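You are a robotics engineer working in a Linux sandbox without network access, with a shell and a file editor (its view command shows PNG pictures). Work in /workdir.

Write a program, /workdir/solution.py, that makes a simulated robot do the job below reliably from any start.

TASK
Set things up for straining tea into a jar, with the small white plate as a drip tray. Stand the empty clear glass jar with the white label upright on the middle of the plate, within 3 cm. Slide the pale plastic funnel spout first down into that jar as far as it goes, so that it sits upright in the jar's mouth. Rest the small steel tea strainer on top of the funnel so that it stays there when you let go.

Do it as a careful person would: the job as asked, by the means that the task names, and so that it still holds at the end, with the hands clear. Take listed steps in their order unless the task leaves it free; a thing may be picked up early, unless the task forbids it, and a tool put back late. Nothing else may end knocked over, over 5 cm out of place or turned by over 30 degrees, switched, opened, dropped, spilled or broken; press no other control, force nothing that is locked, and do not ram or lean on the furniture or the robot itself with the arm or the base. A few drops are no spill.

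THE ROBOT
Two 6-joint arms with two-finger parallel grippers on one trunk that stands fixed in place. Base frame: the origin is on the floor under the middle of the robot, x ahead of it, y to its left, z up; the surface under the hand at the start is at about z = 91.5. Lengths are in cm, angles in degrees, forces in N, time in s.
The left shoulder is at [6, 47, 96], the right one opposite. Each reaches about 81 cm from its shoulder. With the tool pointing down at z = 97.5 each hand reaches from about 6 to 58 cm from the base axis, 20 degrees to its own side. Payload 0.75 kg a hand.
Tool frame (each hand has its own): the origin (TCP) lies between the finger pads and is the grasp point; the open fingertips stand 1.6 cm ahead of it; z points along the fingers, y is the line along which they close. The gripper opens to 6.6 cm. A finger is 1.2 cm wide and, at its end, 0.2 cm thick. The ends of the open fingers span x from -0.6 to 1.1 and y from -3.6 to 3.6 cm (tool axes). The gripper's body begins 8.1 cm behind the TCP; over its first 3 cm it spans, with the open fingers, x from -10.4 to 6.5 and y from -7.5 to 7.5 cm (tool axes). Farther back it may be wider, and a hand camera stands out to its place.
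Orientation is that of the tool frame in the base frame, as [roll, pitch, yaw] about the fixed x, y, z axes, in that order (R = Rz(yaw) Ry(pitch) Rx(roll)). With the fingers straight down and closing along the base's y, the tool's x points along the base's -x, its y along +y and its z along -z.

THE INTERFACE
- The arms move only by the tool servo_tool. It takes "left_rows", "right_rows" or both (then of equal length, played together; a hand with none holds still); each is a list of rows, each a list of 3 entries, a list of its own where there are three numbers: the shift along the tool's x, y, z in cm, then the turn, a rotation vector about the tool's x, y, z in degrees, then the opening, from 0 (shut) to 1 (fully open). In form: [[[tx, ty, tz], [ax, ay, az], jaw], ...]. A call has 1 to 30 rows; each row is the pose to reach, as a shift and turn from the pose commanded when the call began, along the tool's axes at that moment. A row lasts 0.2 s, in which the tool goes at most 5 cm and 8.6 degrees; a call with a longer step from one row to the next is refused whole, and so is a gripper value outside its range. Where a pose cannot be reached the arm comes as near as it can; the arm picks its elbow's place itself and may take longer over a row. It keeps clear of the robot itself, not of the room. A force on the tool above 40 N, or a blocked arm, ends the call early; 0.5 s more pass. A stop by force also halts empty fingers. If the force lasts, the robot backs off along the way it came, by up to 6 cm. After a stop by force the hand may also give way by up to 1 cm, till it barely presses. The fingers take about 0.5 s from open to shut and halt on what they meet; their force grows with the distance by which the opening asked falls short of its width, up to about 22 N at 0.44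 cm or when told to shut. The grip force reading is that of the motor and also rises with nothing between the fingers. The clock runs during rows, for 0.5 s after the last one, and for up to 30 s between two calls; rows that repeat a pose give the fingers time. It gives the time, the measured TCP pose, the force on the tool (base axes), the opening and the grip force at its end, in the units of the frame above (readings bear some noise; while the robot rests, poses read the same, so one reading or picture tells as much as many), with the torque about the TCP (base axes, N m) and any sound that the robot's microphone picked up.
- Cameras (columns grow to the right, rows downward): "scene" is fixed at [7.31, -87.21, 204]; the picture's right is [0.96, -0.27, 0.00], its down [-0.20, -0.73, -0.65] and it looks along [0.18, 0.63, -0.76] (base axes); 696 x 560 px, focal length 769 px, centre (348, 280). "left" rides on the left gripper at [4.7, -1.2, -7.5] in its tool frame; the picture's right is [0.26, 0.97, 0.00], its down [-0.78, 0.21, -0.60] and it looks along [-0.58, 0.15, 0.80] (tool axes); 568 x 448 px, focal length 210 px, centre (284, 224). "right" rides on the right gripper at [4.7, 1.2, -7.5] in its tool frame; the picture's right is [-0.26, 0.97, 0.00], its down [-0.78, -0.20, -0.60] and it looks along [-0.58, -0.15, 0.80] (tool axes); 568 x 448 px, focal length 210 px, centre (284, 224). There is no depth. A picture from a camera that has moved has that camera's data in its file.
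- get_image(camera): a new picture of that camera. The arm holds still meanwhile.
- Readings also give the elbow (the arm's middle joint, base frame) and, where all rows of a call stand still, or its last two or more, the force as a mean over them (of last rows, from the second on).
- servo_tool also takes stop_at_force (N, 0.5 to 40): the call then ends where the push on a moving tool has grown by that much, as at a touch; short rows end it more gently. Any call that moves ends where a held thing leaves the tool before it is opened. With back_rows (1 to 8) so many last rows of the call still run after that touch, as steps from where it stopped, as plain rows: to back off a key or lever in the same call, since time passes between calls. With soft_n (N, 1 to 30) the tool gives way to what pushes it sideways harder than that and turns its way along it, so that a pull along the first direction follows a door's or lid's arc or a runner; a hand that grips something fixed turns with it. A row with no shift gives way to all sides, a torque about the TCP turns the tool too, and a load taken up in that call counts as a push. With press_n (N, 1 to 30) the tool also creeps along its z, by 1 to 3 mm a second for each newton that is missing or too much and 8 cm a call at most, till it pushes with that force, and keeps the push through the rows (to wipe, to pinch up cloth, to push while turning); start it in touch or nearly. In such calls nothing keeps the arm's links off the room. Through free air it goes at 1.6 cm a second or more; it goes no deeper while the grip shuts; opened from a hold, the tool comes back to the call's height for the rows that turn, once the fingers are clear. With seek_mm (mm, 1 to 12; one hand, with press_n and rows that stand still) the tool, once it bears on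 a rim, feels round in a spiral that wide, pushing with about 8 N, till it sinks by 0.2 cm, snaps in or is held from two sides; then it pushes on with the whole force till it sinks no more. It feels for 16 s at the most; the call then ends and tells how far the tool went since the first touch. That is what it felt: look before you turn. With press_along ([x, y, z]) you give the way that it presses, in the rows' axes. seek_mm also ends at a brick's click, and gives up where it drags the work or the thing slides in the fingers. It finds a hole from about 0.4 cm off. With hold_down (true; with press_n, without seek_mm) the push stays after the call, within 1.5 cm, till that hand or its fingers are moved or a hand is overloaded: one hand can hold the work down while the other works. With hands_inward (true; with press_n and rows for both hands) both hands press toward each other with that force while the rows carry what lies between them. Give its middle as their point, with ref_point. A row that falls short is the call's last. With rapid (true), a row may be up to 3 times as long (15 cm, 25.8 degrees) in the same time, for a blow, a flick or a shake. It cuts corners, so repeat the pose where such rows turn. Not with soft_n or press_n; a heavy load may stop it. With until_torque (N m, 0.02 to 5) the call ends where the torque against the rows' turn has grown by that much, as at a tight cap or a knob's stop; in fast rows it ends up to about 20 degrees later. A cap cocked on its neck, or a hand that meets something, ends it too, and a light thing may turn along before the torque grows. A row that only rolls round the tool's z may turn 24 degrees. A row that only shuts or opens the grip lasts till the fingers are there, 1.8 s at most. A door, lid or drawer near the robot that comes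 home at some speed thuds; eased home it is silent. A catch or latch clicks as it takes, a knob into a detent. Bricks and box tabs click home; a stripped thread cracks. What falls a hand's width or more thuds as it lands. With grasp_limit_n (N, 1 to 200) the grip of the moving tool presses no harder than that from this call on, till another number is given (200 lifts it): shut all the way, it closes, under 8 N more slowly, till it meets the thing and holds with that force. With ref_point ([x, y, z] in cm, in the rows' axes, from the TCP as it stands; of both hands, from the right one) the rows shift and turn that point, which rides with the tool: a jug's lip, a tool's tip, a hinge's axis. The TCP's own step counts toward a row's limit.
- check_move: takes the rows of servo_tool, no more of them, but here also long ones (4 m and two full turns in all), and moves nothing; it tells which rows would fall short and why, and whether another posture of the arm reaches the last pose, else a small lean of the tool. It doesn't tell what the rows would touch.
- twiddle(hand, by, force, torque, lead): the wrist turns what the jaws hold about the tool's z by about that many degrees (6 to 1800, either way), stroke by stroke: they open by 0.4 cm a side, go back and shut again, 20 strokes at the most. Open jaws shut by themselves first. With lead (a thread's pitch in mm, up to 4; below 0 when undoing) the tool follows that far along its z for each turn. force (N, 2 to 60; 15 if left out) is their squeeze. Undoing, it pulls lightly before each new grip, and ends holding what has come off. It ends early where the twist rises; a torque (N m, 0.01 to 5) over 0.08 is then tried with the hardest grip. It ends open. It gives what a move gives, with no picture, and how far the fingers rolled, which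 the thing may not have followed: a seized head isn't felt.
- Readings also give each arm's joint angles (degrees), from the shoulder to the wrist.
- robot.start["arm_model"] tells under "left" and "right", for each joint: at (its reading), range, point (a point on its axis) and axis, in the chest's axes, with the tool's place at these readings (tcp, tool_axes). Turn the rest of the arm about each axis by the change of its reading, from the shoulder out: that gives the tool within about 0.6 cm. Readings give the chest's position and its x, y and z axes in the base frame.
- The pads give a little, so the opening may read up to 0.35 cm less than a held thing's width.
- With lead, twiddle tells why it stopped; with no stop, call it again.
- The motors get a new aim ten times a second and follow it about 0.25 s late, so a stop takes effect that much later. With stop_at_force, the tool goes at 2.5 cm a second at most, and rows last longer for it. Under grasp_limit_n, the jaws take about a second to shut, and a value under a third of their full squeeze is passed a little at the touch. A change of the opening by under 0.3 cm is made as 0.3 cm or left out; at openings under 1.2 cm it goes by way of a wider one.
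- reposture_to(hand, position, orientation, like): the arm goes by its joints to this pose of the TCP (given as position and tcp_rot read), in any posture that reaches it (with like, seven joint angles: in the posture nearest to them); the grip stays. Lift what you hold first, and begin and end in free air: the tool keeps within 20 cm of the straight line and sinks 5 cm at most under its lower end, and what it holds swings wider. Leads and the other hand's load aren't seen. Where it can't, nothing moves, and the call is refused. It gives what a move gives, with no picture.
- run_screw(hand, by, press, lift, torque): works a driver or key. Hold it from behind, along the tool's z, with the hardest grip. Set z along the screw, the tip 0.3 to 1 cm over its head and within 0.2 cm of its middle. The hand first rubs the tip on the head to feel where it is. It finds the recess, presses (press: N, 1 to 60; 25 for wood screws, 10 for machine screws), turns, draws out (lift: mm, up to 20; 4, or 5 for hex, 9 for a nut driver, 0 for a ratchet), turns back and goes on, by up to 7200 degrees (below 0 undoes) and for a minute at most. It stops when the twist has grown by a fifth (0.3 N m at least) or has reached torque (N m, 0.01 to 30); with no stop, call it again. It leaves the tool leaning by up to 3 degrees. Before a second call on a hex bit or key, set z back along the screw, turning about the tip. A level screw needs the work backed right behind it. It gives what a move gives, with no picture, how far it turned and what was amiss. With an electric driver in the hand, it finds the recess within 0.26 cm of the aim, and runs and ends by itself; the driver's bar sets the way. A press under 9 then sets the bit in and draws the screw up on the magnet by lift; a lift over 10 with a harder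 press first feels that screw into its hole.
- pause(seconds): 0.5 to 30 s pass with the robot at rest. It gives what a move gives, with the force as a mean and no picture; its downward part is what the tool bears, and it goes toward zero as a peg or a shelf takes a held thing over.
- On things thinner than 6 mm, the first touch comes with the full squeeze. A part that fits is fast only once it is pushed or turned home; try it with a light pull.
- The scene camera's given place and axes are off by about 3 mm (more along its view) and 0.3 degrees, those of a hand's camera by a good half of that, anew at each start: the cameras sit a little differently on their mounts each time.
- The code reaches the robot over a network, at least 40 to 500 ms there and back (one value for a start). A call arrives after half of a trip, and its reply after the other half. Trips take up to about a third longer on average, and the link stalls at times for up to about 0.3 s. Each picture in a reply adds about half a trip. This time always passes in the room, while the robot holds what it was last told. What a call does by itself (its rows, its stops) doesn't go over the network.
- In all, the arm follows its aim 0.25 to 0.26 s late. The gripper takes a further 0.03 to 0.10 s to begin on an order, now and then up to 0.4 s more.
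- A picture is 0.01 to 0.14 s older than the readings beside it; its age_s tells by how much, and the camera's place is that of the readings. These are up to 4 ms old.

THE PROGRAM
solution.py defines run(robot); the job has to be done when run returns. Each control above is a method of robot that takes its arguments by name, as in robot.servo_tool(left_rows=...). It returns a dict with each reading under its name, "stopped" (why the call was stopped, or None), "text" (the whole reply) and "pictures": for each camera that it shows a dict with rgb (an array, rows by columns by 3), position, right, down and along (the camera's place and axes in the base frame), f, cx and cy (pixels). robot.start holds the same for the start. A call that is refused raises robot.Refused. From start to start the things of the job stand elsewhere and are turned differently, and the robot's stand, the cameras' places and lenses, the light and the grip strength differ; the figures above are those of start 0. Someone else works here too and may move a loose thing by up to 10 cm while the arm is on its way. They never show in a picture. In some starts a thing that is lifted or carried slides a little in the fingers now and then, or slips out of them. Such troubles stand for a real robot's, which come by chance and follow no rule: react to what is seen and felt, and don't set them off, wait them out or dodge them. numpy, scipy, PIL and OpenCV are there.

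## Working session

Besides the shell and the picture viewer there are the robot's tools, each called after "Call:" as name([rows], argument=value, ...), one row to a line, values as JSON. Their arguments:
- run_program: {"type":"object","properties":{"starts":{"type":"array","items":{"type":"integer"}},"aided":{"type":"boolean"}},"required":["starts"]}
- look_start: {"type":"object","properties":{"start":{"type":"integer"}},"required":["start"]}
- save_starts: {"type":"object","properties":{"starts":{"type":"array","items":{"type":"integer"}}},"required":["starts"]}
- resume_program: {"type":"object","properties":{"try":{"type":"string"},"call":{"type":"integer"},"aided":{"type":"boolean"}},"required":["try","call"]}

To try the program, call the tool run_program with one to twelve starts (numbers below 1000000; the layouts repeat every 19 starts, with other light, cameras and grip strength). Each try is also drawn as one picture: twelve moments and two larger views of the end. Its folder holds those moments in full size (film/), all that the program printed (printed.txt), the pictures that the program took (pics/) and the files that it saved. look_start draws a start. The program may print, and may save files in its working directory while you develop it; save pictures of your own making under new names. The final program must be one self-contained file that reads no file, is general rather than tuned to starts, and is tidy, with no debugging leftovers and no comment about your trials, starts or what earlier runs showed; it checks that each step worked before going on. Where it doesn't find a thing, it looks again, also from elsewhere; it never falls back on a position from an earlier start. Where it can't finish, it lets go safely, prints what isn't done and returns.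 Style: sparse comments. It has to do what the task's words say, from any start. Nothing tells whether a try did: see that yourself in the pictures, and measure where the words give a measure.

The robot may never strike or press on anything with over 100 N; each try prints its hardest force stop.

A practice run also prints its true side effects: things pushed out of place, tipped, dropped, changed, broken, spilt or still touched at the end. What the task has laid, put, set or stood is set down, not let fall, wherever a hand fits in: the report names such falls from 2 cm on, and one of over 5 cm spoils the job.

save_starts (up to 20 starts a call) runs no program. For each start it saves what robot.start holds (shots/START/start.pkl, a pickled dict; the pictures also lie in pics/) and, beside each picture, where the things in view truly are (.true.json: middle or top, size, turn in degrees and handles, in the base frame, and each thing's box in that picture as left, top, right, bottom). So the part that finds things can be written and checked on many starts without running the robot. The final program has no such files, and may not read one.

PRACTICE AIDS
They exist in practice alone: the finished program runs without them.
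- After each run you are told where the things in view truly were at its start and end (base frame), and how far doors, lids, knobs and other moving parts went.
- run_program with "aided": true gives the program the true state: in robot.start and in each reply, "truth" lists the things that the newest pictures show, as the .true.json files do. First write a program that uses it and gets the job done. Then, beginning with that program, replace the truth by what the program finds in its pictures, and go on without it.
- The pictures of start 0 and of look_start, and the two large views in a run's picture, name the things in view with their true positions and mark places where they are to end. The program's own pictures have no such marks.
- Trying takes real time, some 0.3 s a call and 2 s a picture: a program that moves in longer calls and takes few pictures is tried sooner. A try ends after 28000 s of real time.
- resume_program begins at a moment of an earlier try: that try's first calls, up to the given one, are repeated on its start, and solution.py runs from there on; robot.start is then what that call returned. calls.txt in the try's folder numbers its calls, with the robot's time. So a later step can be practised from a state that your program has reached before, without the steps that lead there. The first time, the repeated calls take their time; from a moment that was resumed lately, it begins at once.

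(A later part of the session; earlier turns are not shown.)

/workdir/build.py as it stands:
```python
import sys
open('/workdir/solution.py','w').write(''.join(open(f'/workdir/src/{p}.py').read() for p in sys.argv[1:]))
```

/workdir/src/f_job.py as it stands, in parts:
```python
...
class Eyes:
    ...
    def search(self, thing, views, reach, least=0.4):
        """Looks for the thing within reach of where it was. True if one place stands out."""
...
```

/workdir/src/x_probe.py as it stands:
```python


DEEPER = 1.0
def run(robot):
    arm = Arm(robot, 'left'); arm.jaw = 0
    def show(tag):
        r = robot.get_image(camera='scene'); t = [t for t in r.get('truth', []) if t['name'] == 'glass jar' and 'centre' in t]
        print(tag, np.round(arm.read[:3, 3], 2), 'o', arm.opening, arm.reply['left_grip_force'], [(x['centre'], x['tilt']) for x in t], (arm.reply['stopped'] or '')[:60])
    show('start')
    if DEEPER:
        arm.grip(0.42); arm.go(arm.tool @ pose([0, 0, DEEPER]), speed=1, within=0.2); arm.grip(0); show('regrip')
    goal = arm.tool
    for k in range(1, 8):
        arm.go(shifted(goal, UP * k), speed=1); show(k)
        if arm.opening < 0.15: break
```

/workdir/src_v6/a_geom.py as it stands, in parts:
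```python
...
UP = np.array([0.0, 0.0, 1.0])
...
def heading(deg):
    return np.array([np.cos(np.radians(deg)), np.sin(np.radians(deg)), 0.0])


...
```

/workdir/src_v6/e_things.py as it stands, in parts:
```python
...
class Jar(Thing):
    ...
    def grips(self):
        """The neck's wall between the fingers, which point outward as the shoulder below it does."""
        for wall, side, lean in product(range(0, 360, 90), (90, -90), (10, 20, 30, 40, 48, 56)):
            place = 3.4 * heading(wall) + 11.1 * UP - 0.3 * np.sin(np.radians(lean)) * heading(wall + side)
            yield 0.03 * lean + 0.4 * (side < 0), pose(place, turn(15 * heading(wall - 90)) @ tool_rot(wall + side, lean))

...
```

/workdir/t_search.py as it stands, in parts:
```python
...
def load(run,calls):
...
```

Call:
resume_program(try="041_start135", call=31, aided=true)

```text
start 135: the program ran to its end; ended at 95 s after 20 calls; force stops 0; side effects: glass jar is still touched; picture: runs/043_start135/film.png
truly, at the start (base frame, cm): glass jar middle [43.1, 17.3, 96.7], turned 12.0 degrees; side plate middle [36.0, 0.0, 92.0], turned -90.0 degrees; funnel middle [41.0, -18.0, 99.0], turned -90.0 degrees; glass jar top [43.1, 17.3, 91.4], turned 12.0 degrees; tea strainer middle [29.7, 27.5, 93.4], turned -92.0 degrees; scouring sponge middle [48.0, 31.0, 92.4]; tomato middle [55.4, 27.4, 95.4], turned 110.0 degrees; blender plug middle [51.2, 5.7, 92.7], turned -58.0 degrees; tomato middle [66.0, 20.2, 112.2], turned 9.0 degrees; tomato middle [65.7, 14.0, 112.0], turned 61.0 degrees; apricot middle [54.3, 31.6, 94.9], turned -90.0 degrees; lime middle [59.6, 21.2, 96.0], turned -89.0 degrees; tumbler middle [41.0, -18.0, 95.6], turned -90.0 degrees; tomato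 middle [57.0, 35.8, 95.5], turned 160.0 degrees; tomato middle [68.5, 26.7, 112.1], turned -40.0 degrees; courgette middle [63.1, 13.2, 95.0], turned -90.0 degrees
truly, at the end (base frame, cm): glass jar middle [42.9, 17.2, 103.8], turned 12.0 degrees; side plate middle [36.0, 0.0, 92.0], turned -90.0 degrees; funnel middle [41.0, -18.0, 99.0], turned -90.0 degrees; glass jar top [43.1, 17.2, 98.5], turned 12.0 degrees; tea strainer middle [29.7, 27.5, 93.4], turned -92.0 degrees; blender plug middle [51.2, 5.7, 92.7], turned -58.0 degrees; tomato middle [55.4, 27.4, 95.4], turned 110.0 degrees; scouring sponge middle [48.0, 31.0, 92.4]; lime middle [59.6, 21.2, 96.0], turned -89.0 degrees; apricot middle [54.3, 31.6, 94.9], turned -90.0 degrees; tomato middle [65.7, 14.0, 112.0], turned 61.0 degrees; tomato middle [66.0, 20.2, 112.2], turned 9.0 degrees; courgette middle [63.1, 13.2, 95.0], turned -90.0 degrees; tomato middle [57.0, 35.8, 95.5], turned 160.0 degrees; rear left ring knob middle [26.4, -59.6, 81.2], turned to 0.0 degrees (shut 0.0, open 180.0); rear right ring knob middle [26.4, -66.8, 81.2], turned to 0.0 degrees (shut 0.0, open 180.0)
truly, parts that move: rear left ring knob turns from 0 (shut) to 180 (open) degrees: 0 at the start, 0 to 0 on the way, 0 at the end; rear right ring knob turns from 0 (shut) to 180 (open) degrees: 0 at the start, 0 to 0 on the way, 0 at the end
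start [ 39.59  16.67 102.76] o 0.44 27.0 [([42.7, 17.4, 96.8], 1)] 
regrip [ 39.45  16.21 102.3 ] o 0.44 26.7 [([42.7, 17.2, 96.8], 1)] 
1 [ 39.54  16.23 103.16] o 0.44 27.1 [([42.9, 17.2, 97.7], 2)] 
2 [ 39.51  16.23 104.3 ] o 0.44 27.2 [([42.9, 17.3, 98.8], 2)] 
3 [ 39.51  16.19 104.81] o 0.44 26.6 [([42.8, 17.2, 99.3], 1)] 
4 [ 39.4   16.28 106.14] o 0.44 27.4 [([42.8, 17.3, 100.6], 2)] 
5 [ 39.41  16.27 107.58] o 0.44 26.8 [([42.8, 17.3, 102.1], 2)] 
6 [ 39.4   16.27 108.73] o 0.44 27.1 [([42.9, 17.3, 103.3], 2)] 
7 [ 39.44  16.19 109.31] o 0.44 27.2 [([42.9, 17.2, 103.8], 2)]
```

```bash
cd /workdir && sed -i 's/^DEEPER = .*/DEEPER = 0.01/' src/x_probe.py && python3 build.py a_geom b_arm c_view x_probe x_resume; grep -n "^DEEPER" solution.py
```

```text
387:DEEPER = 0.01
```

Call:
resume_program(try="041_start135", call=31, aided=true)

```text
start 135: the program ran to its end; ended at 93 s after 19 calls; force stops 0; side effects: glass jar is still touched; picture: runs/044_start135/film.png
truly, at the start (base frame, cm): glass jar middle [43.1, 17.3, 96.7], turned 12.0 degrees; side plate middle [36.0, 0.0, 92.0], turned -90.0 degrees; funnel middle [41.0, -18.0, 99.0], turned -90.0 degrees; glass jar top [43.1, 17.3, 91.4], turned 12.0 degrees; tea strainer middle [29.7, 27.5, 93.4], turned -92.0 degrees; scouring sponge middle [48.0, 31.0, 92.4]; tomato middle [55.4, 27.4, 95.4], turned 110.0 degrees; blender plug middle [51.2, 5.7, 92.7], turned -58.0 degrees; tomato middle [66.0, 20.2, 112.2], turned 9.0 degrees; tomato middle [65.7, 14.0, 112.0], turned 61.0 degrees; apricot middle [54.3, 31.6, 94.9], turned -90.0 degrees; lime middle [59.6, 21.2, 96.0], turned -89.0 degrees; tumbler middle [41.0, -18.0, 95.6], turned -90.0 degrees; tomato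 middle [57.0, 35.8, 95.5], turned 160.0 degrees; tomato middle [68.5, 26.7, 112.1], turned -40.0 degrees; courgette middle [63.1, 13.2, 95.0], turned -90.0 degrees
truly, at the end (base frame, cm): glass jar middle [42.3, 17.4, 103.5], turned 15.0 degrees; side plate middle [36.0, 0.0, 92.0], turned -90.0 degrees; funnel middle [41.0, -18.0, 99.0], turned -90.0 degrees; glass jar top [41.9, 17.2, 98.2], turned 15.0 degrees; tea strainer middle [29.7, 27.5, 93.4], turned -92.0 degrees; blender plug middle [51.2, 5.7, 92.7], turned -58.0 degrees; tomato middle [55.4, 27.4, 95.4], turned 110.0 degrees; scouring sponge middle [48.0, 31.0, 92.4]; lime middle [59.6, 21.2, 96.0], turned -89.0 degrees; apricot middle [54.3, 31.6, 94.9], turned -90.0 degrees; tomato middle [65.7, 14.0, 112.0], turned 61.0 degrees; tomato middle [66.0, 20.2, 112.2], turned 9.0 degrees; courgette middle [63.1, 13.2, 95.0], turned -90.0 degrees; tomato middle [57.0, 35.8, 95.5], turned 160.0 degrees; rear left ring knob middle [26.4, -59.6, 81.2], turned to 0.0 degrees (shut 0.0, open 180.0); rear right ring knob middle [26.4, -66.8, 81.2], turned to 0.0 degrees (shut 0.0, open 180.0)
truly, parts that move: rear left ring knob turns from 0 (shut) to 180 (open) degrees: 0 at the start, 0 to 0 on the way, 0 at the end; rear right ring knob turns from 0 (shut) to 180 (open) degrees: 0 at the start, 0 to 0 on the way, 0 at the end
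start [ 39.59  16.67 102.76] o 0.44 27.0 [([42.7, 17.4, 96.8], 1)] 
regrip [ 39.51  16.68 102.88] o 0.47 27.0 [([42.6, 17.4, 96.7], 1)] 
1 [ 39.44  16.77 103.75] o 0.42 26.7 [([42.1, 17.4, 97.4], 5)] 
2 [ 39.54  16.64 104.87] o 0.42 27.1 [([42.3, 17.2, 98.5], 5)] 
3 [ 39.46  16.72 105.92] o 0.42 27.1 [([42.2, 17.4, 99.6], 5)] 
4 [ 39.47  16.7  107.2 ] o 0.42 26.3 [([42.3, 17.3, 100.9], 5)] 
5 [ 39.47  16.79 108.04] o 0.42 26.8 [([42.3, 17.5, 101.7], 5)] 
6 [ 39.45  16.8  109.13] o 0.42 26.6 [([42.2, 17.5, 102.8], 5)] 
7 [ 39.54  16.69 109.89] o 0.42 26.9 [([42.3, 17.4, 103.5], 5)]
```

```bash
cd /workdir && cat > t_sag.py <<'EOF'
import pickle,glob,numpy as np,os,re
np.set_printoptions(precision=2,suppress=True)
from scipy.spatial.transform import Rotation as R
for run in sorted(glob.glob('runs/0*_start*')):
    if not os.path.exists(run+'/log.pkl') or int(run[5:8])<12 or not os.path.exists(run+'/log.txt'): continue
    L=pickle.load(open(run+'/log.pkl','rb')); jaw={'left':1,'right':1}; T=open(run+'/log.txt').read().split('\n')
    for i,(n,k,r) in enumerate(L):
        if n!='servo_tool': continue
        s='left' if 'left_rows' in k else 'right'; rows=k[s+'_rows']
        if rows[-1][2]==0 and abs(jaw[s]-0.42)<.01:
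            os_,tl,slip=[r[s+'_opening']],[],''
            for j in range(i+1,len(L)):
                n2,k2,r2=L[j]
                if n2=='servo_tool':
                    if s+'_rows' in k2:
                        if k2[s+'_rows'][-1][2]>0: break
                        os_.append(r2[s+'_opening'])
                        if r2['stopped'] and 'left the tool' in r2['stopped']: slip='SLIP'
                else:
                    tl+=[t['tilt'] for t in r2.get('truth',[]) if t['name']=='glass jar' and 'centre' in t][:1]
            z=R.from_euler('xyz',r[s+'_tcp_rot'],degrees=True).as_matrix()[:,2]
            go=[l for l in T if l.startswith(f'go {i-1} ')]
            sr=[l for l in T[:T.index(go[0])] if 'follow' in l and ' jar ' in l][-1:] if go else []
            d=re.search(r'\| d (\[.*?\])',sr[0]).group(1) if sr and '| d' in sr[0] else ''
            e=re.search(r'err (\[.*?\])',go[0]).group(1) if go else ''
            print(run[5:].ljust(14),s[0],'z',r[s+'_position'][2],'lean %2.0f'%np.degrees(np.arccos(-z[2])),'F',r[s+'_grip_force'],'o',os_[:3],os_[-1],'tilt',tl[:2],'ez',e.strip('[]').split()[-1:],'dz',d.strip('[]').split()[-1:],slip)
        jaw[s]=rows[-1][2]
EOF
python3 t_sag.py | cut -c1-150 | tr -d "'"
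```

```text
012_start0     l z 101.97 lean 23 F 22.1 o [0.4, 0.39, 0.39] 0.4 tilt [1, 1] ez [0.09] dz [0.25] 
012_start10    l z 101.55 lean 39 F 32.9 o [0.44, 0.44, 0.44] 0.44 tilt [4, 3] ez [0.1] dz [-0.22] 
012_start11    l z 102.71 lean 20 F 33.2 o [0.43, 0.4, 0.4] 0.4 tilt [6, 1] ez [0.19] dz [-0.03] 
012_start2     l z 102.49 lean 27 F 32.8 o [0.42, 0.42, 0.42] 0.42 tilt [1, 1] ez [-0.25] dz [0.37] 
013_start13    l z 101.75 lean 23 F 31.1 o [0.39, 0.39, 0.39] 0.39 tilt [2, 1] ez [-0.55] dz [0.15] 
013_start14    l z 101.76 lean 33 F 32.5 o [0.44, 0.44, 0.44] 0.43 tilt [1, 2] ez [0.03] dz [0.08] 
013_start5     l z 102.08 lean 19 F 33.0 o [0.41, 0.26, 0.26] 0.26 tilt [14, 1] ez [-0.05] dz [0.12] 
013_start6     l z 102.46 lean 42 F 33.5 o [0.53, 0.37, 0.37] 0.37 tilt [9, 2] ez [0.06] dz [0.17] 
013_start8     l z 102.61 lean 25 F 33.1 o [0.46, 0.35, 0.35] 0.35 tilt [8, 1] ez [-0.1] dz [0.06] 
013_start9     l z 101.99 lean 34 F 33.3 o [0.51, 0.51, 0.51] 0.48 tilt [2, 1] ez [-0.09] dz [-0.01] 
014_start10    l z 103.17 lean 40 F 33.3 o [0.44, 0.41, 0.34] 0.34 tilt [6, 7] ez [-0.79] dz [0.21] 
014_start10    l z 103.24 lean 51 F 33.4 o [0.56, 0.32, 0.32] 0.26 tilt [14, 5] ez [0.44] dz [0.25] 
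014_start12    l z 102.85 lean 19 F 30.4 o [0.4, 0.36, 0.32] 0.32 tilt [6, 2] ez [-0.04] dz [0.08] 
014_start15    l z 101.98 lean 32 F 21.5 o [0.44, 0.44, 0.44] 0.44 tilt [1, 1] ez [-0.09] dz [0.08] 
014_start3     l z 102.96 lean 20 F 28.7 o [0.46, 0.41, 0.41] 0.41 tilt [5, 2] ez [0.12] dz [0.13] 
014_start4     l z 102.18 lean 17 F 33.3 o [0.46, 0.42, 0.42] 0.42 tilt [2, 2] ez [0.11] dz [0.09] 
014_start7     l z 102.08 lean 23 F 33.3 o [0.42, 0.42, 0.42] 0.42 tilt [1, 1] ez [0.] dz [-0.07] 
015_start17    l z 102.33 lean 42 F 20.0 o [0.53, 0.49, 0.0] 0.0 tilt [] ez [0.16] dz [0.29] SLIP
015_start17    l z 101.69 lean 43 F 19.8 o [0.44, 0.41, 0.41] 0.41 tilt [10, 1] ez [-0.18] dz [0.28] 
015_start18    l z 102.46 lean 43 F 32.9 o [0.44, 0.39, 0.39] 0.39 tilt [5, 2] ez [-0.01] dz [0.33] 
015_start20    l z 102.67 lean 20 F 33.1 o [0.42, 0.42, 0.42] 0.42 tilt [2, 2] ez [-0.2] dz [0.27] 
015_start21    l z 102.51 lean 28 F 31.1 o [0.44, 0.44, 0.44] 0.44 tilt [1, 3] ez [-0.13] dz [0.13] 
015_start29    l z 102.13 lean 45 F 29.0 o [0.56, 0.4, 0.36] 0.36 tilt [9, 1] ez [0.49] dz [0.4] 
016_start22    l z 102.56 lean 22 F 32.9 o [0.4, 0.4, 0.4] 0.4 tilt [0, 3] ez [-0.05] dz [0.11] 
016_start23    l z 102.36 lean 18 F 33.2 o [0.45, 0.42, 0.42] 0.42 tilt [4, 1] ez [-0.01] dz [-0.01] 
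016_start24    l z 102.87 lean 19 F 32.8 o [0.42, 0.32, 0.32] 0.35 tilt [8, 0] ez [0.28] dz [0.31] 
016_start25    l z 103.65 lean 52 F 33.2 o [0.55, 0.34, 0.34] 0.34 tilt [14, 3] ez [0.42] dz [0.14] 
016_start26    l z 102.44 lean 24 F 29.5 o [0.43, 0.4, 0.4] 0.4 tilt [4, 2] ez [-0.2] dz [0.32] 
016_start27    l z 102.04 lean 24 F 32.9 o [0.39, 0.39, 0.39] 0.42 tilt [1, 2] ez [-0.09] dz [0.] 
016_start35    l z 102.57 lean 19 F 20.7 o [0.43, 0.41, 0.41] 0.41 tilt [3, 0] ez [-0.04] dz [0.36] 
017_start1000  l z 102.69 lean 26 F 20.9 o [0.41, 0.39, 0.39] 0.4 tilt [2, 2] ez [0.05] dz [0.06] 
017_start1001  l z 102.35 lean 35 F 33.2 o [0.39, 0.39, 0.39] 0.39 tilt [0, 3] ez [0.08] dz [0.29] 
017_start2400  l z 103.36 lean 53 F 32.0 o [0.54, 0.38, 0.38] 0.37 tilt [7] ez [0.49] dz [0.07] 
017_start2400  r z 103.33 lean 32 F 31.4 o [0.42, 0.42, 0.42] 0.42 tilt [15, 1] ez [0.04] dz [0.39] 
017_start2601  l z 102.24 lean 42 F 33.1 o [0.42, 0.42, 0.42] 0.42 tilt [0] ez [-0.19] dz [0.6] 
017_start2601  l z 102.42 lean 41 F 33.0 o [0.42, 0.42, 0.42] 0.42 tilt [9, 2] ez [-0.44] dz [0.21] 
017_start3303  l z 102.43 lean 19 F 31.8 o [0.41, 0.39, 0.39] 0.39 tilt [2, 0] ez [0.04] dz [0.33] 
017_start3604  l z 102.65 lean 34 F 26.5 o [0.44, 0.37, 0.37] 0.37 tilt [6, 2] ez [0.32] dz [0.1] 
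017_start4605  l z 102.27 lean 24 F 28.0 o [0.43, 0.43, 0.0] 0.0 tilt [2] ez [-0.13] dz [0.19] SLIP
017_start4605  l z 103.81 lean 41 F 27.2 o [0.4, 0.4, 0.4] 0.4 tilt [21, 6] ez [-0.05] dz [0.35] 
018_start1001  l z 102.44 lean 34 F 33.3 o [0.41, 0.41, 0.39] 0.39 tilt [0, 1] ez [0.18] dz [0.27] 
018_start28    l z 102.88 lean 35 F 32.9 o [0.5, 0.34, 0.34] 0.34 tilt [12, 0] ez [0.23] dz [0.3] 
018_start30    l z 102.56 lean 19 F 33.1 o [0.41, 0.35] 0.35 tilt [6] ez [0.08] dz [0.21] 
018_start30    l z 102.46 lean 19 F 33.3 o [0.41, 0.36, 0.35] 0.35 tilt [4, 4] ez [0.02] dz [0.16] 
018_start31    l z 102.77 lean 27 F 29.9 o [0.43, 0.41, 0.41] 0.41 tilt [4, 1] ez [-0.08] dz [0.13] 
018_start32    l z 102.75 lean 34 F 32.7 o [0.48, 0.37, 0.37] 0.37 tilt [7, 2] ez [-0.03] dz [0.4] 
018_start3604  l z 102.9 lean 34 F 26.5 o [0.52, 0.37, 0.3] 0.3 tilt [11, 3] ez [0.4] dz [0.27] 
018_start4605  l z 102.47 lean 24 F 28.0 o [0.43, 0.43, 0.4] 0.4 tilt [3, 3] ez [-0.07] dz [0.19] 
022_start28    l z 102.34 lean 35 F 32.9 o [0.42, 0.4, 0.4] 0.4 tilt [2, 1] ez [-0.23] dz [0.22] 
022_start33    l z 102.06 lean 32 F 29.0 o [0.42, 0.42, 0.42] 0.42 tilt [2, 1] ez [-0.04] dz [0.12] 
022_start34    l z 102.33 lean 33 F 33.5 o [0.44, 0.44, 0.44] 0.44 tilt [1, 1] ez [-0.02] dz [0.09] 
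022_start36    l z 102.0 lean 42 F 33.5 o [0.49, 0.49, 0.49] 0.49 tilt [1, 0] ez [0.22] dz [0.1] 
022_start37    l z 102.06 lean 43 F 33.0 o [0.44, 0.41, 0.41] 0.41 tilt [0, 1] ez [0.13] dz [0.07] 
022_start38    l z 101.98 lean 24 F 32.9 o [0.41, 0.37, 0.37] 0.37 tilt [1, 1] ez [-0.22] dz [0.26] 
022_start39    l z 102.37 lean 15 F 33.3 o [0.37, 0.37, 0.35] 0.35 tilt [3, 3] ez [0.14] dz [0.16] 
024_start115   l z 102.21 lean 16 F 26.1 o [0.4, 0.37, 0.37] 0.37 tilt [2, 3] ez [0.03] dz [0.2] 
024_start116   l z 102.41 lean 27 F 32.8 o [0.42, 0.28, 0.28] 0.28 tilt [14, 1] ez [-0.02] dz [0.27] 
024_start117   l z 103.06 lean 22 F 30.3 o [0.48, 0.41, 0.31] 0.31 tilt [7, 5] ez [0.33] dz [0.11] 
024_start118   l z 102.18 lean 17 F 32.4 o [0.4, 0.4, 0.4] 0.4 tilt [2, 1] ez [-0.06] dz [-0.13] 
024_start119   l z 102.58 lean 19 F 20.6 o [0.43, 0.38, 0.38] 0.38 tilt [5, 1] ez [0.12] dz [0.07] 
028_start10    l z 103.18 lean 52 F 33.1 o [0.53, 0.34, 0.34] 0.24 tilt [11, 11] ez [0.4] dz [0.24] 
028_start121   l z 102.38 lean 24 F 29.1 o [0.46, 0.41, 0.41] 0.41 tilt [6, 6] ez [-0.14] dz [0.29] 
028_start124   l z 102.66 lean 48 F 23.4 o [0.55, 0.47, 0.47] 0.44 tilt [5, 6] ez [0.43] dz [-0.25] 
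028_start16    l z 102.86 lean 19 F 32.6 o [0.48, 0.37, 0.37] 0.37 tilt [9, 1] ez [0.21] dz [0.21] 
028_start3     l z 102.82 lean 28 F 29.0 o [0.46, 0.44, 0.44] 0.46 tilt [1, 3] ez [-0.15] dz [0.08] 
028_start7     l z 102.06 lean 23 F 32.9 o [0.42, 0.42, 0.42] 0.42 tilt [1, 2] ez [-0.24] dz [0.19] 
032_start2302  l z 102.85 lean 28 F 29.7 o [0.43, 0.43, 0.43] 0.43 tilt [1] ez [0.09] dz [0.24] 
032_start2302  l z 104.01 lean 45 F 30.2 o [0.4, 0.37, 0.37] 0.37 tilt [17, 1] ez [-0.] dz [0.23] 
032_start2705  l z 102.63 lean 24 F 29.5 o [0.48, 0.41, 0.41] 0.41 tilt [8, 8] ez [0.07] dz [-0.08] 
032_start3206  l z 102.36 lean 33 F 33.2 o [0.42, 0.42, 0.42] 0.42 tilt [4, 1] ez [-0.06] dz [0.21] 
032_start3507  l z 103.06 lean 20 F 24.2 o [0.51, 0.3, 0.3] 0.27 tilt [14, 14] ez [0.07] dz [0.09] 
032_start4308  l z 101.95 lean 33 F 33.4 o [0.4, 0.4, 0.0] 0.0 tilt [1] ez [0.06] dz [0.06] SLIP
032_start4709  l z 102.79 lean 19 F 32.7 o [0.47, 0.37, 0.37] 0.37 tilt [9, 11] ez [0.16] dz [0.09] 
033_start40    l z 102.54 lean 26 F 23.9 o [0.42, 0.42, 0.42] 0.42 tilt [0, 2] ez [-0.02] dz [0.11] 
033_start41    l z 103.42 lean 28 F 33.0 o [0.41, 0.35, 0.35] 0.35 tilt [8, 8] ez [0.08] dz [0.09] 
033_start42    l z 101.95 lean 17 F 29.8 o [0.4, 0.0] 0.0 tilt [] ez [0.02] dz [0.05] SLIP
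033_start42    l z 102.05 lean 17 F 30.0 o [0.39, 0.38, 0.38] 0.39 tilt [2, 1] ez [-0.03] dz [0.19] 
033_start43    l z 102.57 lean 19 F 32.6 o [0.4, 0.38, 0.38] 0.4 tilt [2, 1] ez [-0.05] dz [0.22] 
033_start44    l z 103.34 lean 52 F 20.2 o [0.53, 0.42, 0.42] 0.42 tilt [7, 8] ez [0.45] dz [0.08] 
033_start46    l z 102.79 lean 25 F 30.1 o [0.43, 0.38, 0.38] 0.38 tilt [8, 8] ez [0.03] dz [-0.07] 
033_start47    l z 102.61 lean 35 F 33.0 o [0.48, 0.41, 0.41] 0.41 tilt [5, 1] ez [0.11] dz [0.12] 
```

```bash
cd /workdir && python3 - <<'EOF'
p='src/e_things.py'; s=open(p).read()
old='''            place = 3.4 * heading(wall) + 11.1 * UP - 0.3 * np.sin(np.radians(lean)) * heading(wall + side)
'''
new='''            height = np.interp(lean, (20, 48), (10.65, 11.05))
            place = 3.4 * heading(wall) + height * UP - 0.3 * np.sin(np.radians(lean)) * heading(wall + side)
'''
assert old in s
open(p,'w').write(s.replace(old,new))
EOF
./mk.sh dev
```

```text
1286 solution.py
```

Call:
run_program(starts=[5,116,28,17,10,135,24], aided=true)

```text
start 5: the program ran to its end; ended at 271 s after 115 calls; force stops 0; side effects: none; picture: runs/045_start5/film.png
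truly, at the start (base frame, cm): glass jar middle [47.8, 24.0, 96.7], turned 102.0 degrees; side plate middle [38.9, 4.6, 92.0], turned 6.0 degrees; funnel middle [46.0, -13.0, 99.0], turned -90.0 degrees; glass jar top [47.8, 24.0, 91.4], turned 102.0 degrees; tea strainer middle [36.1, 31.7, 93.4], turned -103.0 degrees; front right ring knob middle [31.4, -47.4, 81.2], turned to 0.0 degrees (shut 0.0, open 180.0); front left ring knob middle [31.4, -40.2, 81.2], turned to 0.0 degrees (shut 0.0, open 180.0); rear left ring knob middle [31.4, -54.6, 81.2], turned to 0.0 degrees (shut 0.0, open 180.0); rear right ring knob middle [31.4, -61.8, 81.2], turned to 0.0 degrees (shut 0.0, open 180.0); scouring sponge middle [53.0, 36.0, 92.4]; blender plug middle [56.2, 10.7, 92.7], turned -58.0 degrees; oven heat knob middle [31.4, -69.0, 81.2], turned to 0.0 degrees (shut 0.0, open 220.0); tomato middle [60.4, 32.4, 95.4], turned 110.0 degrees; apricot middle [59.3, 36.6, 94.9], turned -90.0 degrees; cooling rack middle [67.8, -59.7, 95.7], turned -90.0 degrees; lime middle [64.6, 26.2, 96.0], turned -89.0 degrees
truly, at the end (base frame, cm): glass jar middle [38.8, 5.0, 97.3], turned 118.0 degrees; side plate middle [38.9, 4.6, 92.0], turned 6.0 degrees; funnel middle [38.8, 5.4, 99.6], turned -83.0 degrees; glass jar top [38.8, 5.0, 92.0], turned 118.0 degrees; tea strainer middle [35.7, 7.5, 106.7], turned -39.0 degrees; rear right ring knob middle [31.4, -61.8, 81.2], turned to 0.0 degrees (shut 0.0, open 180.0); rear left ring knob middle [31.4, -54.6, 81.2], turned to 0.0 degrees (shut 0.0, open 180.0); oven heat knob middle [31.4, -69.0, 81.2], turned to 0.0 degrees (shut 0.0, open 220.0); front right ring knob middle [31.4, -47.4, 81.2], turned to 0.0 degrees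 (shut 0.0, open 180.0); oven lamp knob middle [31.4, -76.2, 81.2], turned to 0.0 degrees (shut 0.0, open 60.0); front left ring knob middle [31.4, -40.2, 81.2], turned to 0.0 degrees (shut 0.0, open 180.0)
truly, parts that move: front right ring knob turns from 0 (shut) to 180 (open) degrees: 0 at the start, 0 to 0 on the way, 0 at the end; front left ring knob turns from 0 (shut) to 180 (open) degrees: 0 at the start, 0 to 0 on the way, 0 at the end; rear left ring knob turns from 0 (shut) to 180 (open) degrees: 0 at the start, 0 to 0 on the way, 0 at the end; rear right ring knob turns from 0 (shut) to 180 (open) degrees: 0 at the start, 0 to 0 on the way, 0 at the end; oven heat knob turns from 0 (shut) to 220 (open) degrees: 0 at the start, 0 to 0 on the way, 0 at the end; oven lamp knob turns from 0 (shut) to 60 (open) degrees: 0 at the start, 0 to 0 on the way, 0 at the end; utensil drawer slides from 0 (shut) to 370 (open) mm: 0 at the start, 0 to 0 on the way, 0 at the end; blender button slides from 0 (shut) to 2 (open) mm: -0 at the start, -0 to -0 on the way, -0 at the end
tilts [0, 0, 3, 16]

start 116: the program ran to its end; ended at 281 s after 117 calls; force stops 0; side effects: none; picture: runs/045_start116/film.png
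truly, at the start (base frame, cm): glass jar middle [43.1, 17.3, 96.7], turned 12.0 degrees; side plate middle [36.0, 0.0, 92.0], turned -90.0 degrees; funnel middle [41.0, -18.0, 99.0], turned -90.0 degrees; glass jar top [43.1, 17.3, 91.4], turned 12.0 degrees; tea strainer middle [29.7, 27.5, 93.4], turned -92.0 degrees; blender plug middle [51.2, 5.7, 92.7], turned -58.0 degrees; tumbler middle [41.0, -18.0, 95.6], turned -90.0 degrees; scouring sponge middle [48.0, 31.0, 92.4]; tomato middle [65.7, 14.0, 112.0], turned 61.0 degrees; tomato middle [55.4, 27.4, 95.4], turned 110.0 degrees; cooling rack middle [62.8, -64.7, 95.7], turned -90.0 degrees; tomato middle [66.0, 20.2, 112.2], turned 9.0 degrees; lime middle [59.6, 21.2, 96.0], turned -89.0 degrees; rye loaf middle [65.0, -64.6, 103.0]; salt lid middle [57.8, -11.2, 104.8], turned -142.0 degrees; apricot middle [54.3, 31.6, 94.9], turned -90.0 degrees
truly, at the end (base frame, cm): glass jar middle [36.0, -0.3, 97.3], turned 19.0 degrees; side plate middle [36.0, 0.0, 92.0], turned -90.0 degrees; funnel middle [36.1, -0.5, 99.6], turned -90.0 degrees; glass jar top [36.0, -0.3, 92.0], turned 19.0 degrees; tea strainer middle [34.2, 3.5, 106.3], turned -69.0 degrees; rear left ring knob middle [26.4, -59.6, 81.2], turned to 0.0 degrees (shut 0.0, open 180.0); rear right ring knob middle [26.4, -66.8, 81.2], turned to 0.0 degrees (shut 0.0, open 180.0); front right ring knob middle [26.4, -52.4, 81.2], turned to 0.0 degrees (shut 0.0, open 180.0); oven heat knob middle [26.4, -74.0, 81.2], turned to 0.0 degrees (shut 0.0, open 220.0); front left ring knob middle [26.4, -45.2, 81.2], turned to 0.0 degrees (shut 0.0, open 180.0); oven lamp knob middle [26.4, -81.2, 81.2], turned to 0.0 degrees (shut 0.0,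 open 60.0); teapot lid middle [52.8, 71.6, 92.5], turned -80.0 degrees
truly, parts that move: front left ring knob turns from 0 (shut) to 180 (open) degrees: 0 at the start, 0 to 0 on the way, 0 at the end; front right ring knob turns from 0 (shut) to 180 (open) degrees: 0 at the start, 0 to 0 on the way, 0 at the end; utensil drawer slides from 0 (shut) to 370 (open) mm: 0 at the start, 0 to 0 on the way, 0 at the end; blender button slides from 0 (shut) to 2 (open) mm: -0 at the start, -0 to -0 on the way, -0 at the end; cutlery drawer slides from 0 (shut) to 370 (open) mm: 0 at the start, 0 to 0 on the way, 0 at the end; rear left ring knob turns from 0 (shut) to 180 (open) degrees: 0 at the start, 0 to 0 on the way, 0 at the end; rear right ring knob turns from 0 (shut) to 180 (open) degrees: 0 at the start, 0 to 0 on the way, 0 at the end; oven heat knob turns from 0 (shut) to 220 (open) degrees: 0 at the start, 0 to 0 on the way, 0 at the end
tilts [0, 0, 3, 10]

start 28: the program ran to its end; ended at 317 s after 136 calls; force stops 0; side effects: none; picture: runs/045_start28/film.png
truly, at the start (base frame, cm): glass jar middle [47.2, 17.6, 96.7], turned 179.0 degrees; side plate middle [41.0, 0.0, 92.0], turned -90.0 degrees; funnel middle [46.0, -18.0, 99.0], turned -90.0 degrees; tea strainer middle [35.2, 25.5, 93.4], turned -96.0 degrees; front left ring knob middle [31.4, -45.2, 81.2], turned to 0.0 degrees (shut 0.0, open 180.0); front right ring knob middle [31.4, -52.4, 81.2], turned to 0.0 degrees (shut 0.0, open 180.0); rear left ring knob middle [31.4, -59.6, 81.2], turned to 0.0 degrees (shut 0.0, open 180.0); tumbler middle [46.0, -18.0, 95.6], turned -90.0 degrees; rear right ring knob middle [31.4, -66.8, 81.2], turned to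 0.0 degrees (shut 0.0, open 180.0); blender plug middle [56.2, 5.7, 92.7], turned -58.0 degrees; scouring sponge middle [53.0, 31.0, 92.4]; tomato middle [60.4, 27.4, 95.4], turned 110.0 degrees; oven heat knob middle [31.4, -74.0, 81.2], turned to 0.0 degrees (shut 0.0, open 220.0); cooling rack middle [67.8, -64.7, 95.7], turned -90.0 degrees
truly, at the end (base frame, cm): glass jar middle [41.1, -2.8, 97.3], turned -172.0 degrees; side plate middle [41.0, 0.0, 92.0], turned -90.0 degrees; funnel middle [41.2, -2.9, 99.6], turned -51.0 degrees; tea strainer middle [35.2, 24.6, 93.4], turned -78.0 degrees; rear left ring knob middle [31.4, -59.6, 81.2], turned to 0.0 degrees (shut 0.0, open 180.0); front right ring knob middle [31.4, -52.4, 81.2], turned to 0.0 degrees (shut 0.0, open 180.0); rear right ring knob middle [31.4, -66.8, 81.2], turned to 0.0 degrees (shut 0.0, open 180.0); front left ring knob middle [31.4, -45.2, 81.2], turned to 0.0 degrees (shut 0.0, open 180.0); oven heat knob middle [31.4, -74.0, 81.2], turned to 0.0 degrees (shut 0.0, open 220.0); oven lamp knob middle [31.4, -81.2, 81.2], turned to 0.0 degrees (shut 0.0, open 60.0); teapot lid middle [57.8, 71.6, 92.5], turned -80.0 degrees
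truly, parts that move: front left ring knob turns from 0 (shut) to 180 (open) degrees: 0 at the start, 0 to 0 on the way, 0 at the end; front right ring knob turns from 0 (shut) to 180 (open) degrees: 0 at the start, 0 to 0 on the way, 0 at the end; rear left ring knob turns from 0 (shut) to 180 (open) degrees: 0 at the start, 0 to 0 on the way, 0 at the end; rear right ring knob turns from 0 (shut) to 180 (open) degrees: 0 at the start, 0 to 0 on the way, 0 at the end; oven heat knob turns from 0 (shut) to 220 (open) degrees: 0 at the start, 0 to 0 on the way, 0 at the end; oven lamp knob turns from 0 (shut) to 60 (open) degrees: 0 at the start, 0 to 0 on the way, 0 at the end; utensil drawer slides from 0 (shut) to 370 (open) mm: 0 at the start, 0 to 0 on the way, 0 at the end; blender button slides from 0 (shut) to 2 (open) mm: -0 at the start, -0 to -0 on the way, -0 at the end
Trying again: the strainer cannot be made out in the fingers.
Trying again: the jar cannot be moved under its load.
Trying again: the jar cannot be moved under its load.
Trying again: the jar cannot be moved under its load.
Trying again: the jar cannot be moved under its load.
Trying again: the jar cannot be moved under its load.
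Trying again: the jar cannot be moved under its load.
Stopping: the jar cannot be moved under its load.
Not done: the jar does not stand on the middle of the plate.
Not done: the strainer does not rest on the upright funnel.
tilts [0, 0, 1, 3]

start 17: the program ran to its end; ended at 343 s after 125 calls; force stops 0; side effects: funnel tipped; picture: runs/045_start17/film.png
truly, at the start (base frame, cm): glass jar middle [52.0, 17.1, 96.7], turned -96.0 degrees; side plate middle [46.0, 0.0, 92.0], turned -90.0 degrees; funnel middle [51.0, -18.0, 99.0], turned -90.0 degrees; tea strainer middle [40.3, 27.4, 93.4], turned -99.0 degrees; front left ring knob middle [36.4, -45.2, 81.2], turned to 0.0 degrees (shut 0.0, open 180.0); front right ring knob middle [36.4, -52.4, 81.2], turned to 0.0 degrees (shut 0.0, open 180.0); rear left ring knob middle [36.4, -59.6, 81.2], turned to 0.0 degrees (shut 0.0, open 180.0); scouring sponge middle [58.0, 31.0, 92.4]; rear right ring knob middle [36.4, -66.8, 81.2], turned to 0.0 degrees (shut 0.0, open 180.0); tumbler middle [51.0, -18.0, 95.6], turned -90.0 degrees; apricot middle [64.3, 31.6, 94.9], turned -90.0 degrees; tomato middle [67.0, 35.8, 95.5], turned 160.0 degrees; oven heat knob middle [36.4, -74.0, 81.2], turned to 0.0 degrees (shut 0.0, open 220.0)
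truly, at the end (base frame, cm): glass jar middle [44.8, -2.7, 97.3], turned -109.0 degrees; side plate middle [46.0, 0.0, 92.0], turned -90.0 degrees; funnel middle [46.2, 2.3, 104.4], turned -58.0 degrees; glass jar top [44.8, -2.7, 92.0], turned -109.0 degrees; tea strainer middle [40.3, 27.4, 93.4], turned -99.0 degrees; rear left ring knob middle [36.4, -59.6, 81.2], turned to 0.0 degrees (shut 0.0, open 180.0); rear right ring knob middle [36.4, -66.8, 81.2], turned to 0.0 degrees (shut 0.0, open 180.0); front right ring knob middle [36.4, -52.4, 81.2], turned to 0.0 degrees (shut 0.0, open 180.0); oven heat knob middle [36.4, -74.0, 81.2], turned to 0.0 degrees (shut 0.0, open 220.0); front left ring knob middle [36.4, -45.2, 81.2], turned to 0.0 degrees (shut 0.0, open 180.0); oven lamp knob middle [36.4, -81.2, 81.2], turned to 0.0 degrees (shut 0.0, open 60.0)
truly, parts that move: front left ring knob turns from 0 (shut) to 180 (open) degrees: 0 at the start, 0 to 0 on the way, 0 at the end; front right ring knob turns from 0 (shut) to 180 (open) degrees: 0 at the start, 0 to 0 on the way, 0 at the end; rear left ring knob turns from 0 (shut) to 180 (open) degrees: 0 at the start, 0 to 0 on the way, 0 at the end; rear right ring knob turns from 0 (shut) to 180 (open) degrees: 0 at the start, 0 to 0 on the way, 0 at the end; oven heat knob turns from 0 (shut) to 220 (open) degrees: 0 at the start, 0 to 0 on the way, 0 at the end; oven lamp knob turns from 0 (shut) to 60 (open) degrees: 0 at the start, 0 to 0 on the way, 0 at the end; utensil drawer slides from 0 (shut) to 370 (open) mm: 0 at the start, 0 to 0 on the way, 0 at the end; blender button slides from 0 (shut) to 2 (open) mm: -0 at the start, -0 to -0 on the way, -0 at the end
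Trying again: the jar is out of reach.
Trying again: the jar is out of reach.
Trying again: the jar is out of reach.
Trying again: the jar is out of reach.
Trying again: the jar is out of reach.
Trying again: the jar is out of reach.
Stopping: the jar is out of reach.
Not done: the jar does not stand on the middle of the plate.
Not done: the funnel does not sit upright in the jar.
Not done: the strainer does not rest on the upright funnel.
tilts [0, 0, 72, 0]

start 10: the program ran to its end; ended at 392 s after 144 calls; force stops 0; side effects: none; picture: runs/045_start10/film.png
truly, at the start (base frame, cm): glass jar middle [48.2, 8.0, 96.7], turned -99.0 degrees; side plate middle [41.0, -10.0, 92.0], turned -90.0 degrees; funnel middle [46.0, -28.0, 99.0], turned -90.0 degrees; glass jar top [48.2, 8.0, 91.4], turned -99.0 degrees; tea strainer middle [33.3, 15.5, 93.4], turned -83.0 degrees; tumbler middle [46.0, -28.0, 95.6], turned -90.0 degrees; salt lid middle [62.8, -21.2, 104.8], turned -142.0 degrees; teapot lid middle [57.8, 61.6, 92.5], turned -80.0 degrees; blender plug middle [56.2, -4.3, 92.7], turned -58.0 degrees; salt canister middle [62.8, -21.2, 98.1], turned -142.0 degrees; scouring sponge middle [53.0, 21.0, 92.4]; tomato middle [62.0, 25.7, 95.5], turned 160.0 degrees
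truly, at the end (base frame, cm): glass jar middle [40.9, -10.3, 97.3], turned -71.0 degrees; side plate middle [41.0, -10.0, 92.0], turned -90.0 degrees; funnel middle [40.7, -10.3, 99.6], turned -92.0 degrees; tea strainer middle [37.8, -7.2, 106.6], turned -50.0 degrees; front right ring knob middle [31.4, -62.4, 81.2], turned to 0.0 degrees (shut 0.0, open 180.0); front left ring knob middle [31.4, -55.2, 81.2], turned to 0.0 degrees (shut 0.0, open 180.0); rear left ring knob middle [31.4, -69.6, 81.2], turned to 0.0 degrees (shut 0.0, open 180.0); rear right ring knob middle [31.4, -76.8, 81.2], turned to 0.0 degrees (shut 0.0, open 180.0); oven heat knob middle [31.4, -84.0, 81.2], turned to 0.0 degrees (shut 0.0, open 220.0); teapot lid middle [57.8, 61.6, 92.5], turned -80.0 degrees; oven lamp knob middle [31.4, -91.2, 81.2], turned to 0.0 degrees (shut 0.0, open 60.0)
truly, parts that move: front right ring knob turns from 0 (shut) to 180 (open) degrees: 0 at the start, 0 to 0 on the way, 0 at the end; front left ring knob turns from 0 (shut) to 180 (open) degrees: 0 at the start, 0 to 0 on the way, 0 at the end; rear left ring knob turns from 0 (shut) to 180 (open) degrees: 0 at the start, 0 to 0 on the way, 0 at the end; rear right ring knob turns from 0 (shut) to 180 (open) degrees: 0 at the start, 0 to 0 on the way, 0 at the end; oven heat knob turns from 0 (shut) to 220 (open) degrees: 0 at the start, 0 to 0 on the way, 0 at the end; oven lamp knob turns from 0 (shut) to 60 (open) degrees: 0 at the start, 0 to 0 on the way, 0 at the end; utensil drawer slides from 0 (shut) to 370 (open) mm: 0 at the start, 0 to 0 on the way, 0 at the end; blender button slides from 0 (shut) to 2 (open) mm: -0 at the start, -0 to -0 on the way, -0 at the end
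Trying again: the jar is not where it was.
Trying again: the jar is not where it was.
tilts [0, 0, 1, 15]

start 135: the program ran to its end; ended at 280 s after 114 calls; force stops 0; side effects: none; picture: runs/045_start135/film.png
truly, at the start (base frame, cm): glass jar middle [43.1, 17.3, 96.7], turned 12.0 degrees; side plate middle [36.0, 0.0, 92.0], turned -90.0 degrees; funnel middle [41.0, -18.0, 99.0], turned -90.0 degrees; glass jar top [43.1, 17.3, 91.4], turned 12.0 degrees; tea strainer middle [29.7, 27.5, 93.4], turned -92.0 degrees; scouring sponge middle [48.0, 31.0, 92.4]; tomato middle [55.4, 27.4, 95.4], turned 110.0 degrees; blender plug middle [51.2, 5.7, 92.7], turned -58.0 degrees; tomato middle [66.0, 20.2, 112.2], turned 9.0 degrees; tomato middle [65.7, 14.0, 112.0], turned 61.0 degrees; apricot middle [54.3, 31.6, 94.9], turned -90.0 degrees; lime middle [59.6, 21.2, 96.0], turned -89.0 degrees; tumbler middle [41.0, -18.0, 95.6], turned -90.0 degrees; tomato middle [57.0, 35.8, 95.5], turned 160.0 degrees; tomato middle [68.5, 26.7, 112.1], turned -40.0 degrees; courgette middle [63.1, 13.2, 95.0], turned -90.0 degrees
truly, at the end (base frame, cm): glass jar middle [35.7, 0.2, 97.3], turned 6.0 degrees; side plate middle [36.0, 0.0, 92.0], turned -90.0 degrees; funnel middle [35.5, 0.1, 99.6], turned -102.0 degrees; glass jar top [35.7, 0.2, 92.0], turned 6.0 degrees; tea strainer middle [33.3, 3.6, 106.5], turned -49.0 degrees; rear left ring knob middle [26.4, -59.6, 81.2], turned to 0.0 degrees (shut 0.0, open 180.0); rear right ring knob middle [26.4, -66.8, 81.2], turned to 0.0 degrees (shut 0.0, open 180.0); front right ring knob middle [26.4, -52.4, 81.2], turned to 0.0 degrees (shut 0.0, open 180.0); oven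 heat knob middle [26.4, -74.0, 81.2], turned to 0.0 degrees (shut 0.0, open 220.0); front left ring knob middle [26.4, -45.2, 81.2], turned to 0.0 degrees (shut 0.0, open 180.0); oven lamp knob middle [26.4, -81.2, 81.2], turned to 0.0 degrees (shut 0.0, open 60.0); teapot lid middle [52.8, 71.6, 92.5], turned -80.0 degrees
truly, parts that move: front left ring knob turns from 0 (shut) to 180 (open) degrees: 0 at the start, 0 to 0 on the way, 0 at the end; front right ring knob turns from 0 (shut) to 180 (open) degrees: 0 at the start, 0 to 0 on the way, 0 at the end; rear left ring knob turns from 0 (shut) to 180 (open) degrees: 0 at the start, 0 to 0 on the way, 0 at the end; utensil drawer slides from 0 (shut) to 370 (open) mm: 0 at the start, 0 to 0 on the way, 0 at the end; blender button slides from 0 (shut) to 2 (open) mm: -0 at the start, -0 to -0 on the way, -0 at the end; cutlery drawer slides from 0 (shut) to 370 (open) mm: 0 at the start, 0 to 0 on the way, 0 at the end; rear right ring knob turns from 0 (shut) to 180 (open) degrees: 0 at the start, 0 to 0 on the way, 0 at the end; oven heat knob turns from 0 (shut) to 220 (open) degrees: 0 at the start, 0 to 0 on the way, 0 at the end
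tilts [0, 0, 2, 13]

start 24: the program ran to its end; ended at 277 s after 117 calls; force stops 0; side effects: none; picture: runs/045_start24/film.png
truly, at the start (base frame, cm): glass jar middle [47.8, 24.0, 96.7], turned 102.0 degrees; side plate middle [38.9, 4.6, 92.0], turned 6.0 degrees; funnel middle [46.0, -13.0, 99.0], turned -90.0 degrees; glass jar top [47.8, 24.0, 91.4], turned 102.0 degrees; tea strainer middle [36.1, 31.7, 93.4], turned -103.0 degrees; front right ring knob middle [31.4, -47.4, 81.2], turned to 0.0 degrees (shut 0.0, open 180.0); front left ring knob middle [31.4, -40.2, 81.2], turned to 0.0 degrees (shut 0.0, open 180.0); rear left ring knob middle [31.4, -54.6, 81.2], turned to 0.0 degrees (shut 0.0, open 180.0); rear right ring knob middle [31.4, -61.8, 81.2], turned to 0.0 degrees (shut 0.0, open 180.0); blender plug middle [56.2, 10.7, 92.7], turned -58.0 degrees; scouring sponge middle [53.0, 36.0, 92.4]; tomato middle [60.4, 32.4, 95.4], turned 110.0 degrees; oven heat knob middle [31.4, -69.0, 81.2], turned to 0.0 degrees (shut 0.0, open 220.0); tomato middle [70.7, 19.0, 112.0], turned 61.0 degrees; apricot middle [59.3, 36.6, 94.9], turned -90.0 degrees; tomato middle [71.0, 25.2, 112.2], turned 9.0 degrees
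truly, at the end (base frame, cm): glass jar middle [38.7, 4.6, 97.3], turned 117.0 degrees; side plate middle [38.9, 4.6, 92.0], turned 6.0 degrees; funnel middle [38.4, 4.5, 99.6], turned -93.0 degrees; glass jar top [38.7, 4.6, 92.0], turned 117.0 degrees; tea strainer middle [36.7, 8.3, 106.6], turned -59.0 degrees; rear right ring knob middle [31.4, -61.8, 81.2], turned to 0.0 degrees (shut 0.0, open 180.0); rear left ring knob middle [31.4, -54.6, 81.2], turned to 0.0 degrees (shut 0.0, open 180.0); oven heat knob middle [31.4, -69.0, 81.2], turned to 0.0 degrees (shut 0.0, open 220.0); front right ring knob middle [31.4, -47.4, 81.2], turned to 0.0 degrees (shut 0.0, open 180.0); oven lamp knob middle [31.4, -76.2, 81.2], turned to 0.0 degrees (shut 0.0, open 60.0); front left ring knob middle [31.4, -40.2, 81.2], turned to 0.0 degrees (shut 0.0, open 180.0)
truly, parts that move: front right ring knob turns from 0 (shut) to 180 (open) degrees: 0 at the start, 0 to 0 on the way, 0 at the end; front left ring knob turns from 0 (shut) to 180 (open) degrees: 0 at the start, 0 to 0 on the way, 0 at the end; rear left ring knob turns from 0 (shut) to 180 (open) degrees: 0 at the start, 0 to 0 on the way, 0 at the end; rear right ring knob turns from 0 (shut) to 180 (open) degrees: 0 at the start, 0 to 0 on the way, 0 at the end; oven heat knob turns from 0 (shut) to 220 (open) degrees: 0 at the start, 0 to 0 on the way, 0 at the end; oven lamp knob turns from 0 (shut) to 60 (open) degrees: 0 at the start, 0 to 0 on the way, 0 at the end; utensil drawer slides from 0 (shut) to 370 (open) mm: 0 at the start, 0 to 0 on the way, 0 at the end; blender button slides from 0 (shut) to 2 (open) mm: -0 at the start, -0 to -0 on the way, -0 at the end
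tilts [0, 0, 4, 15]
```

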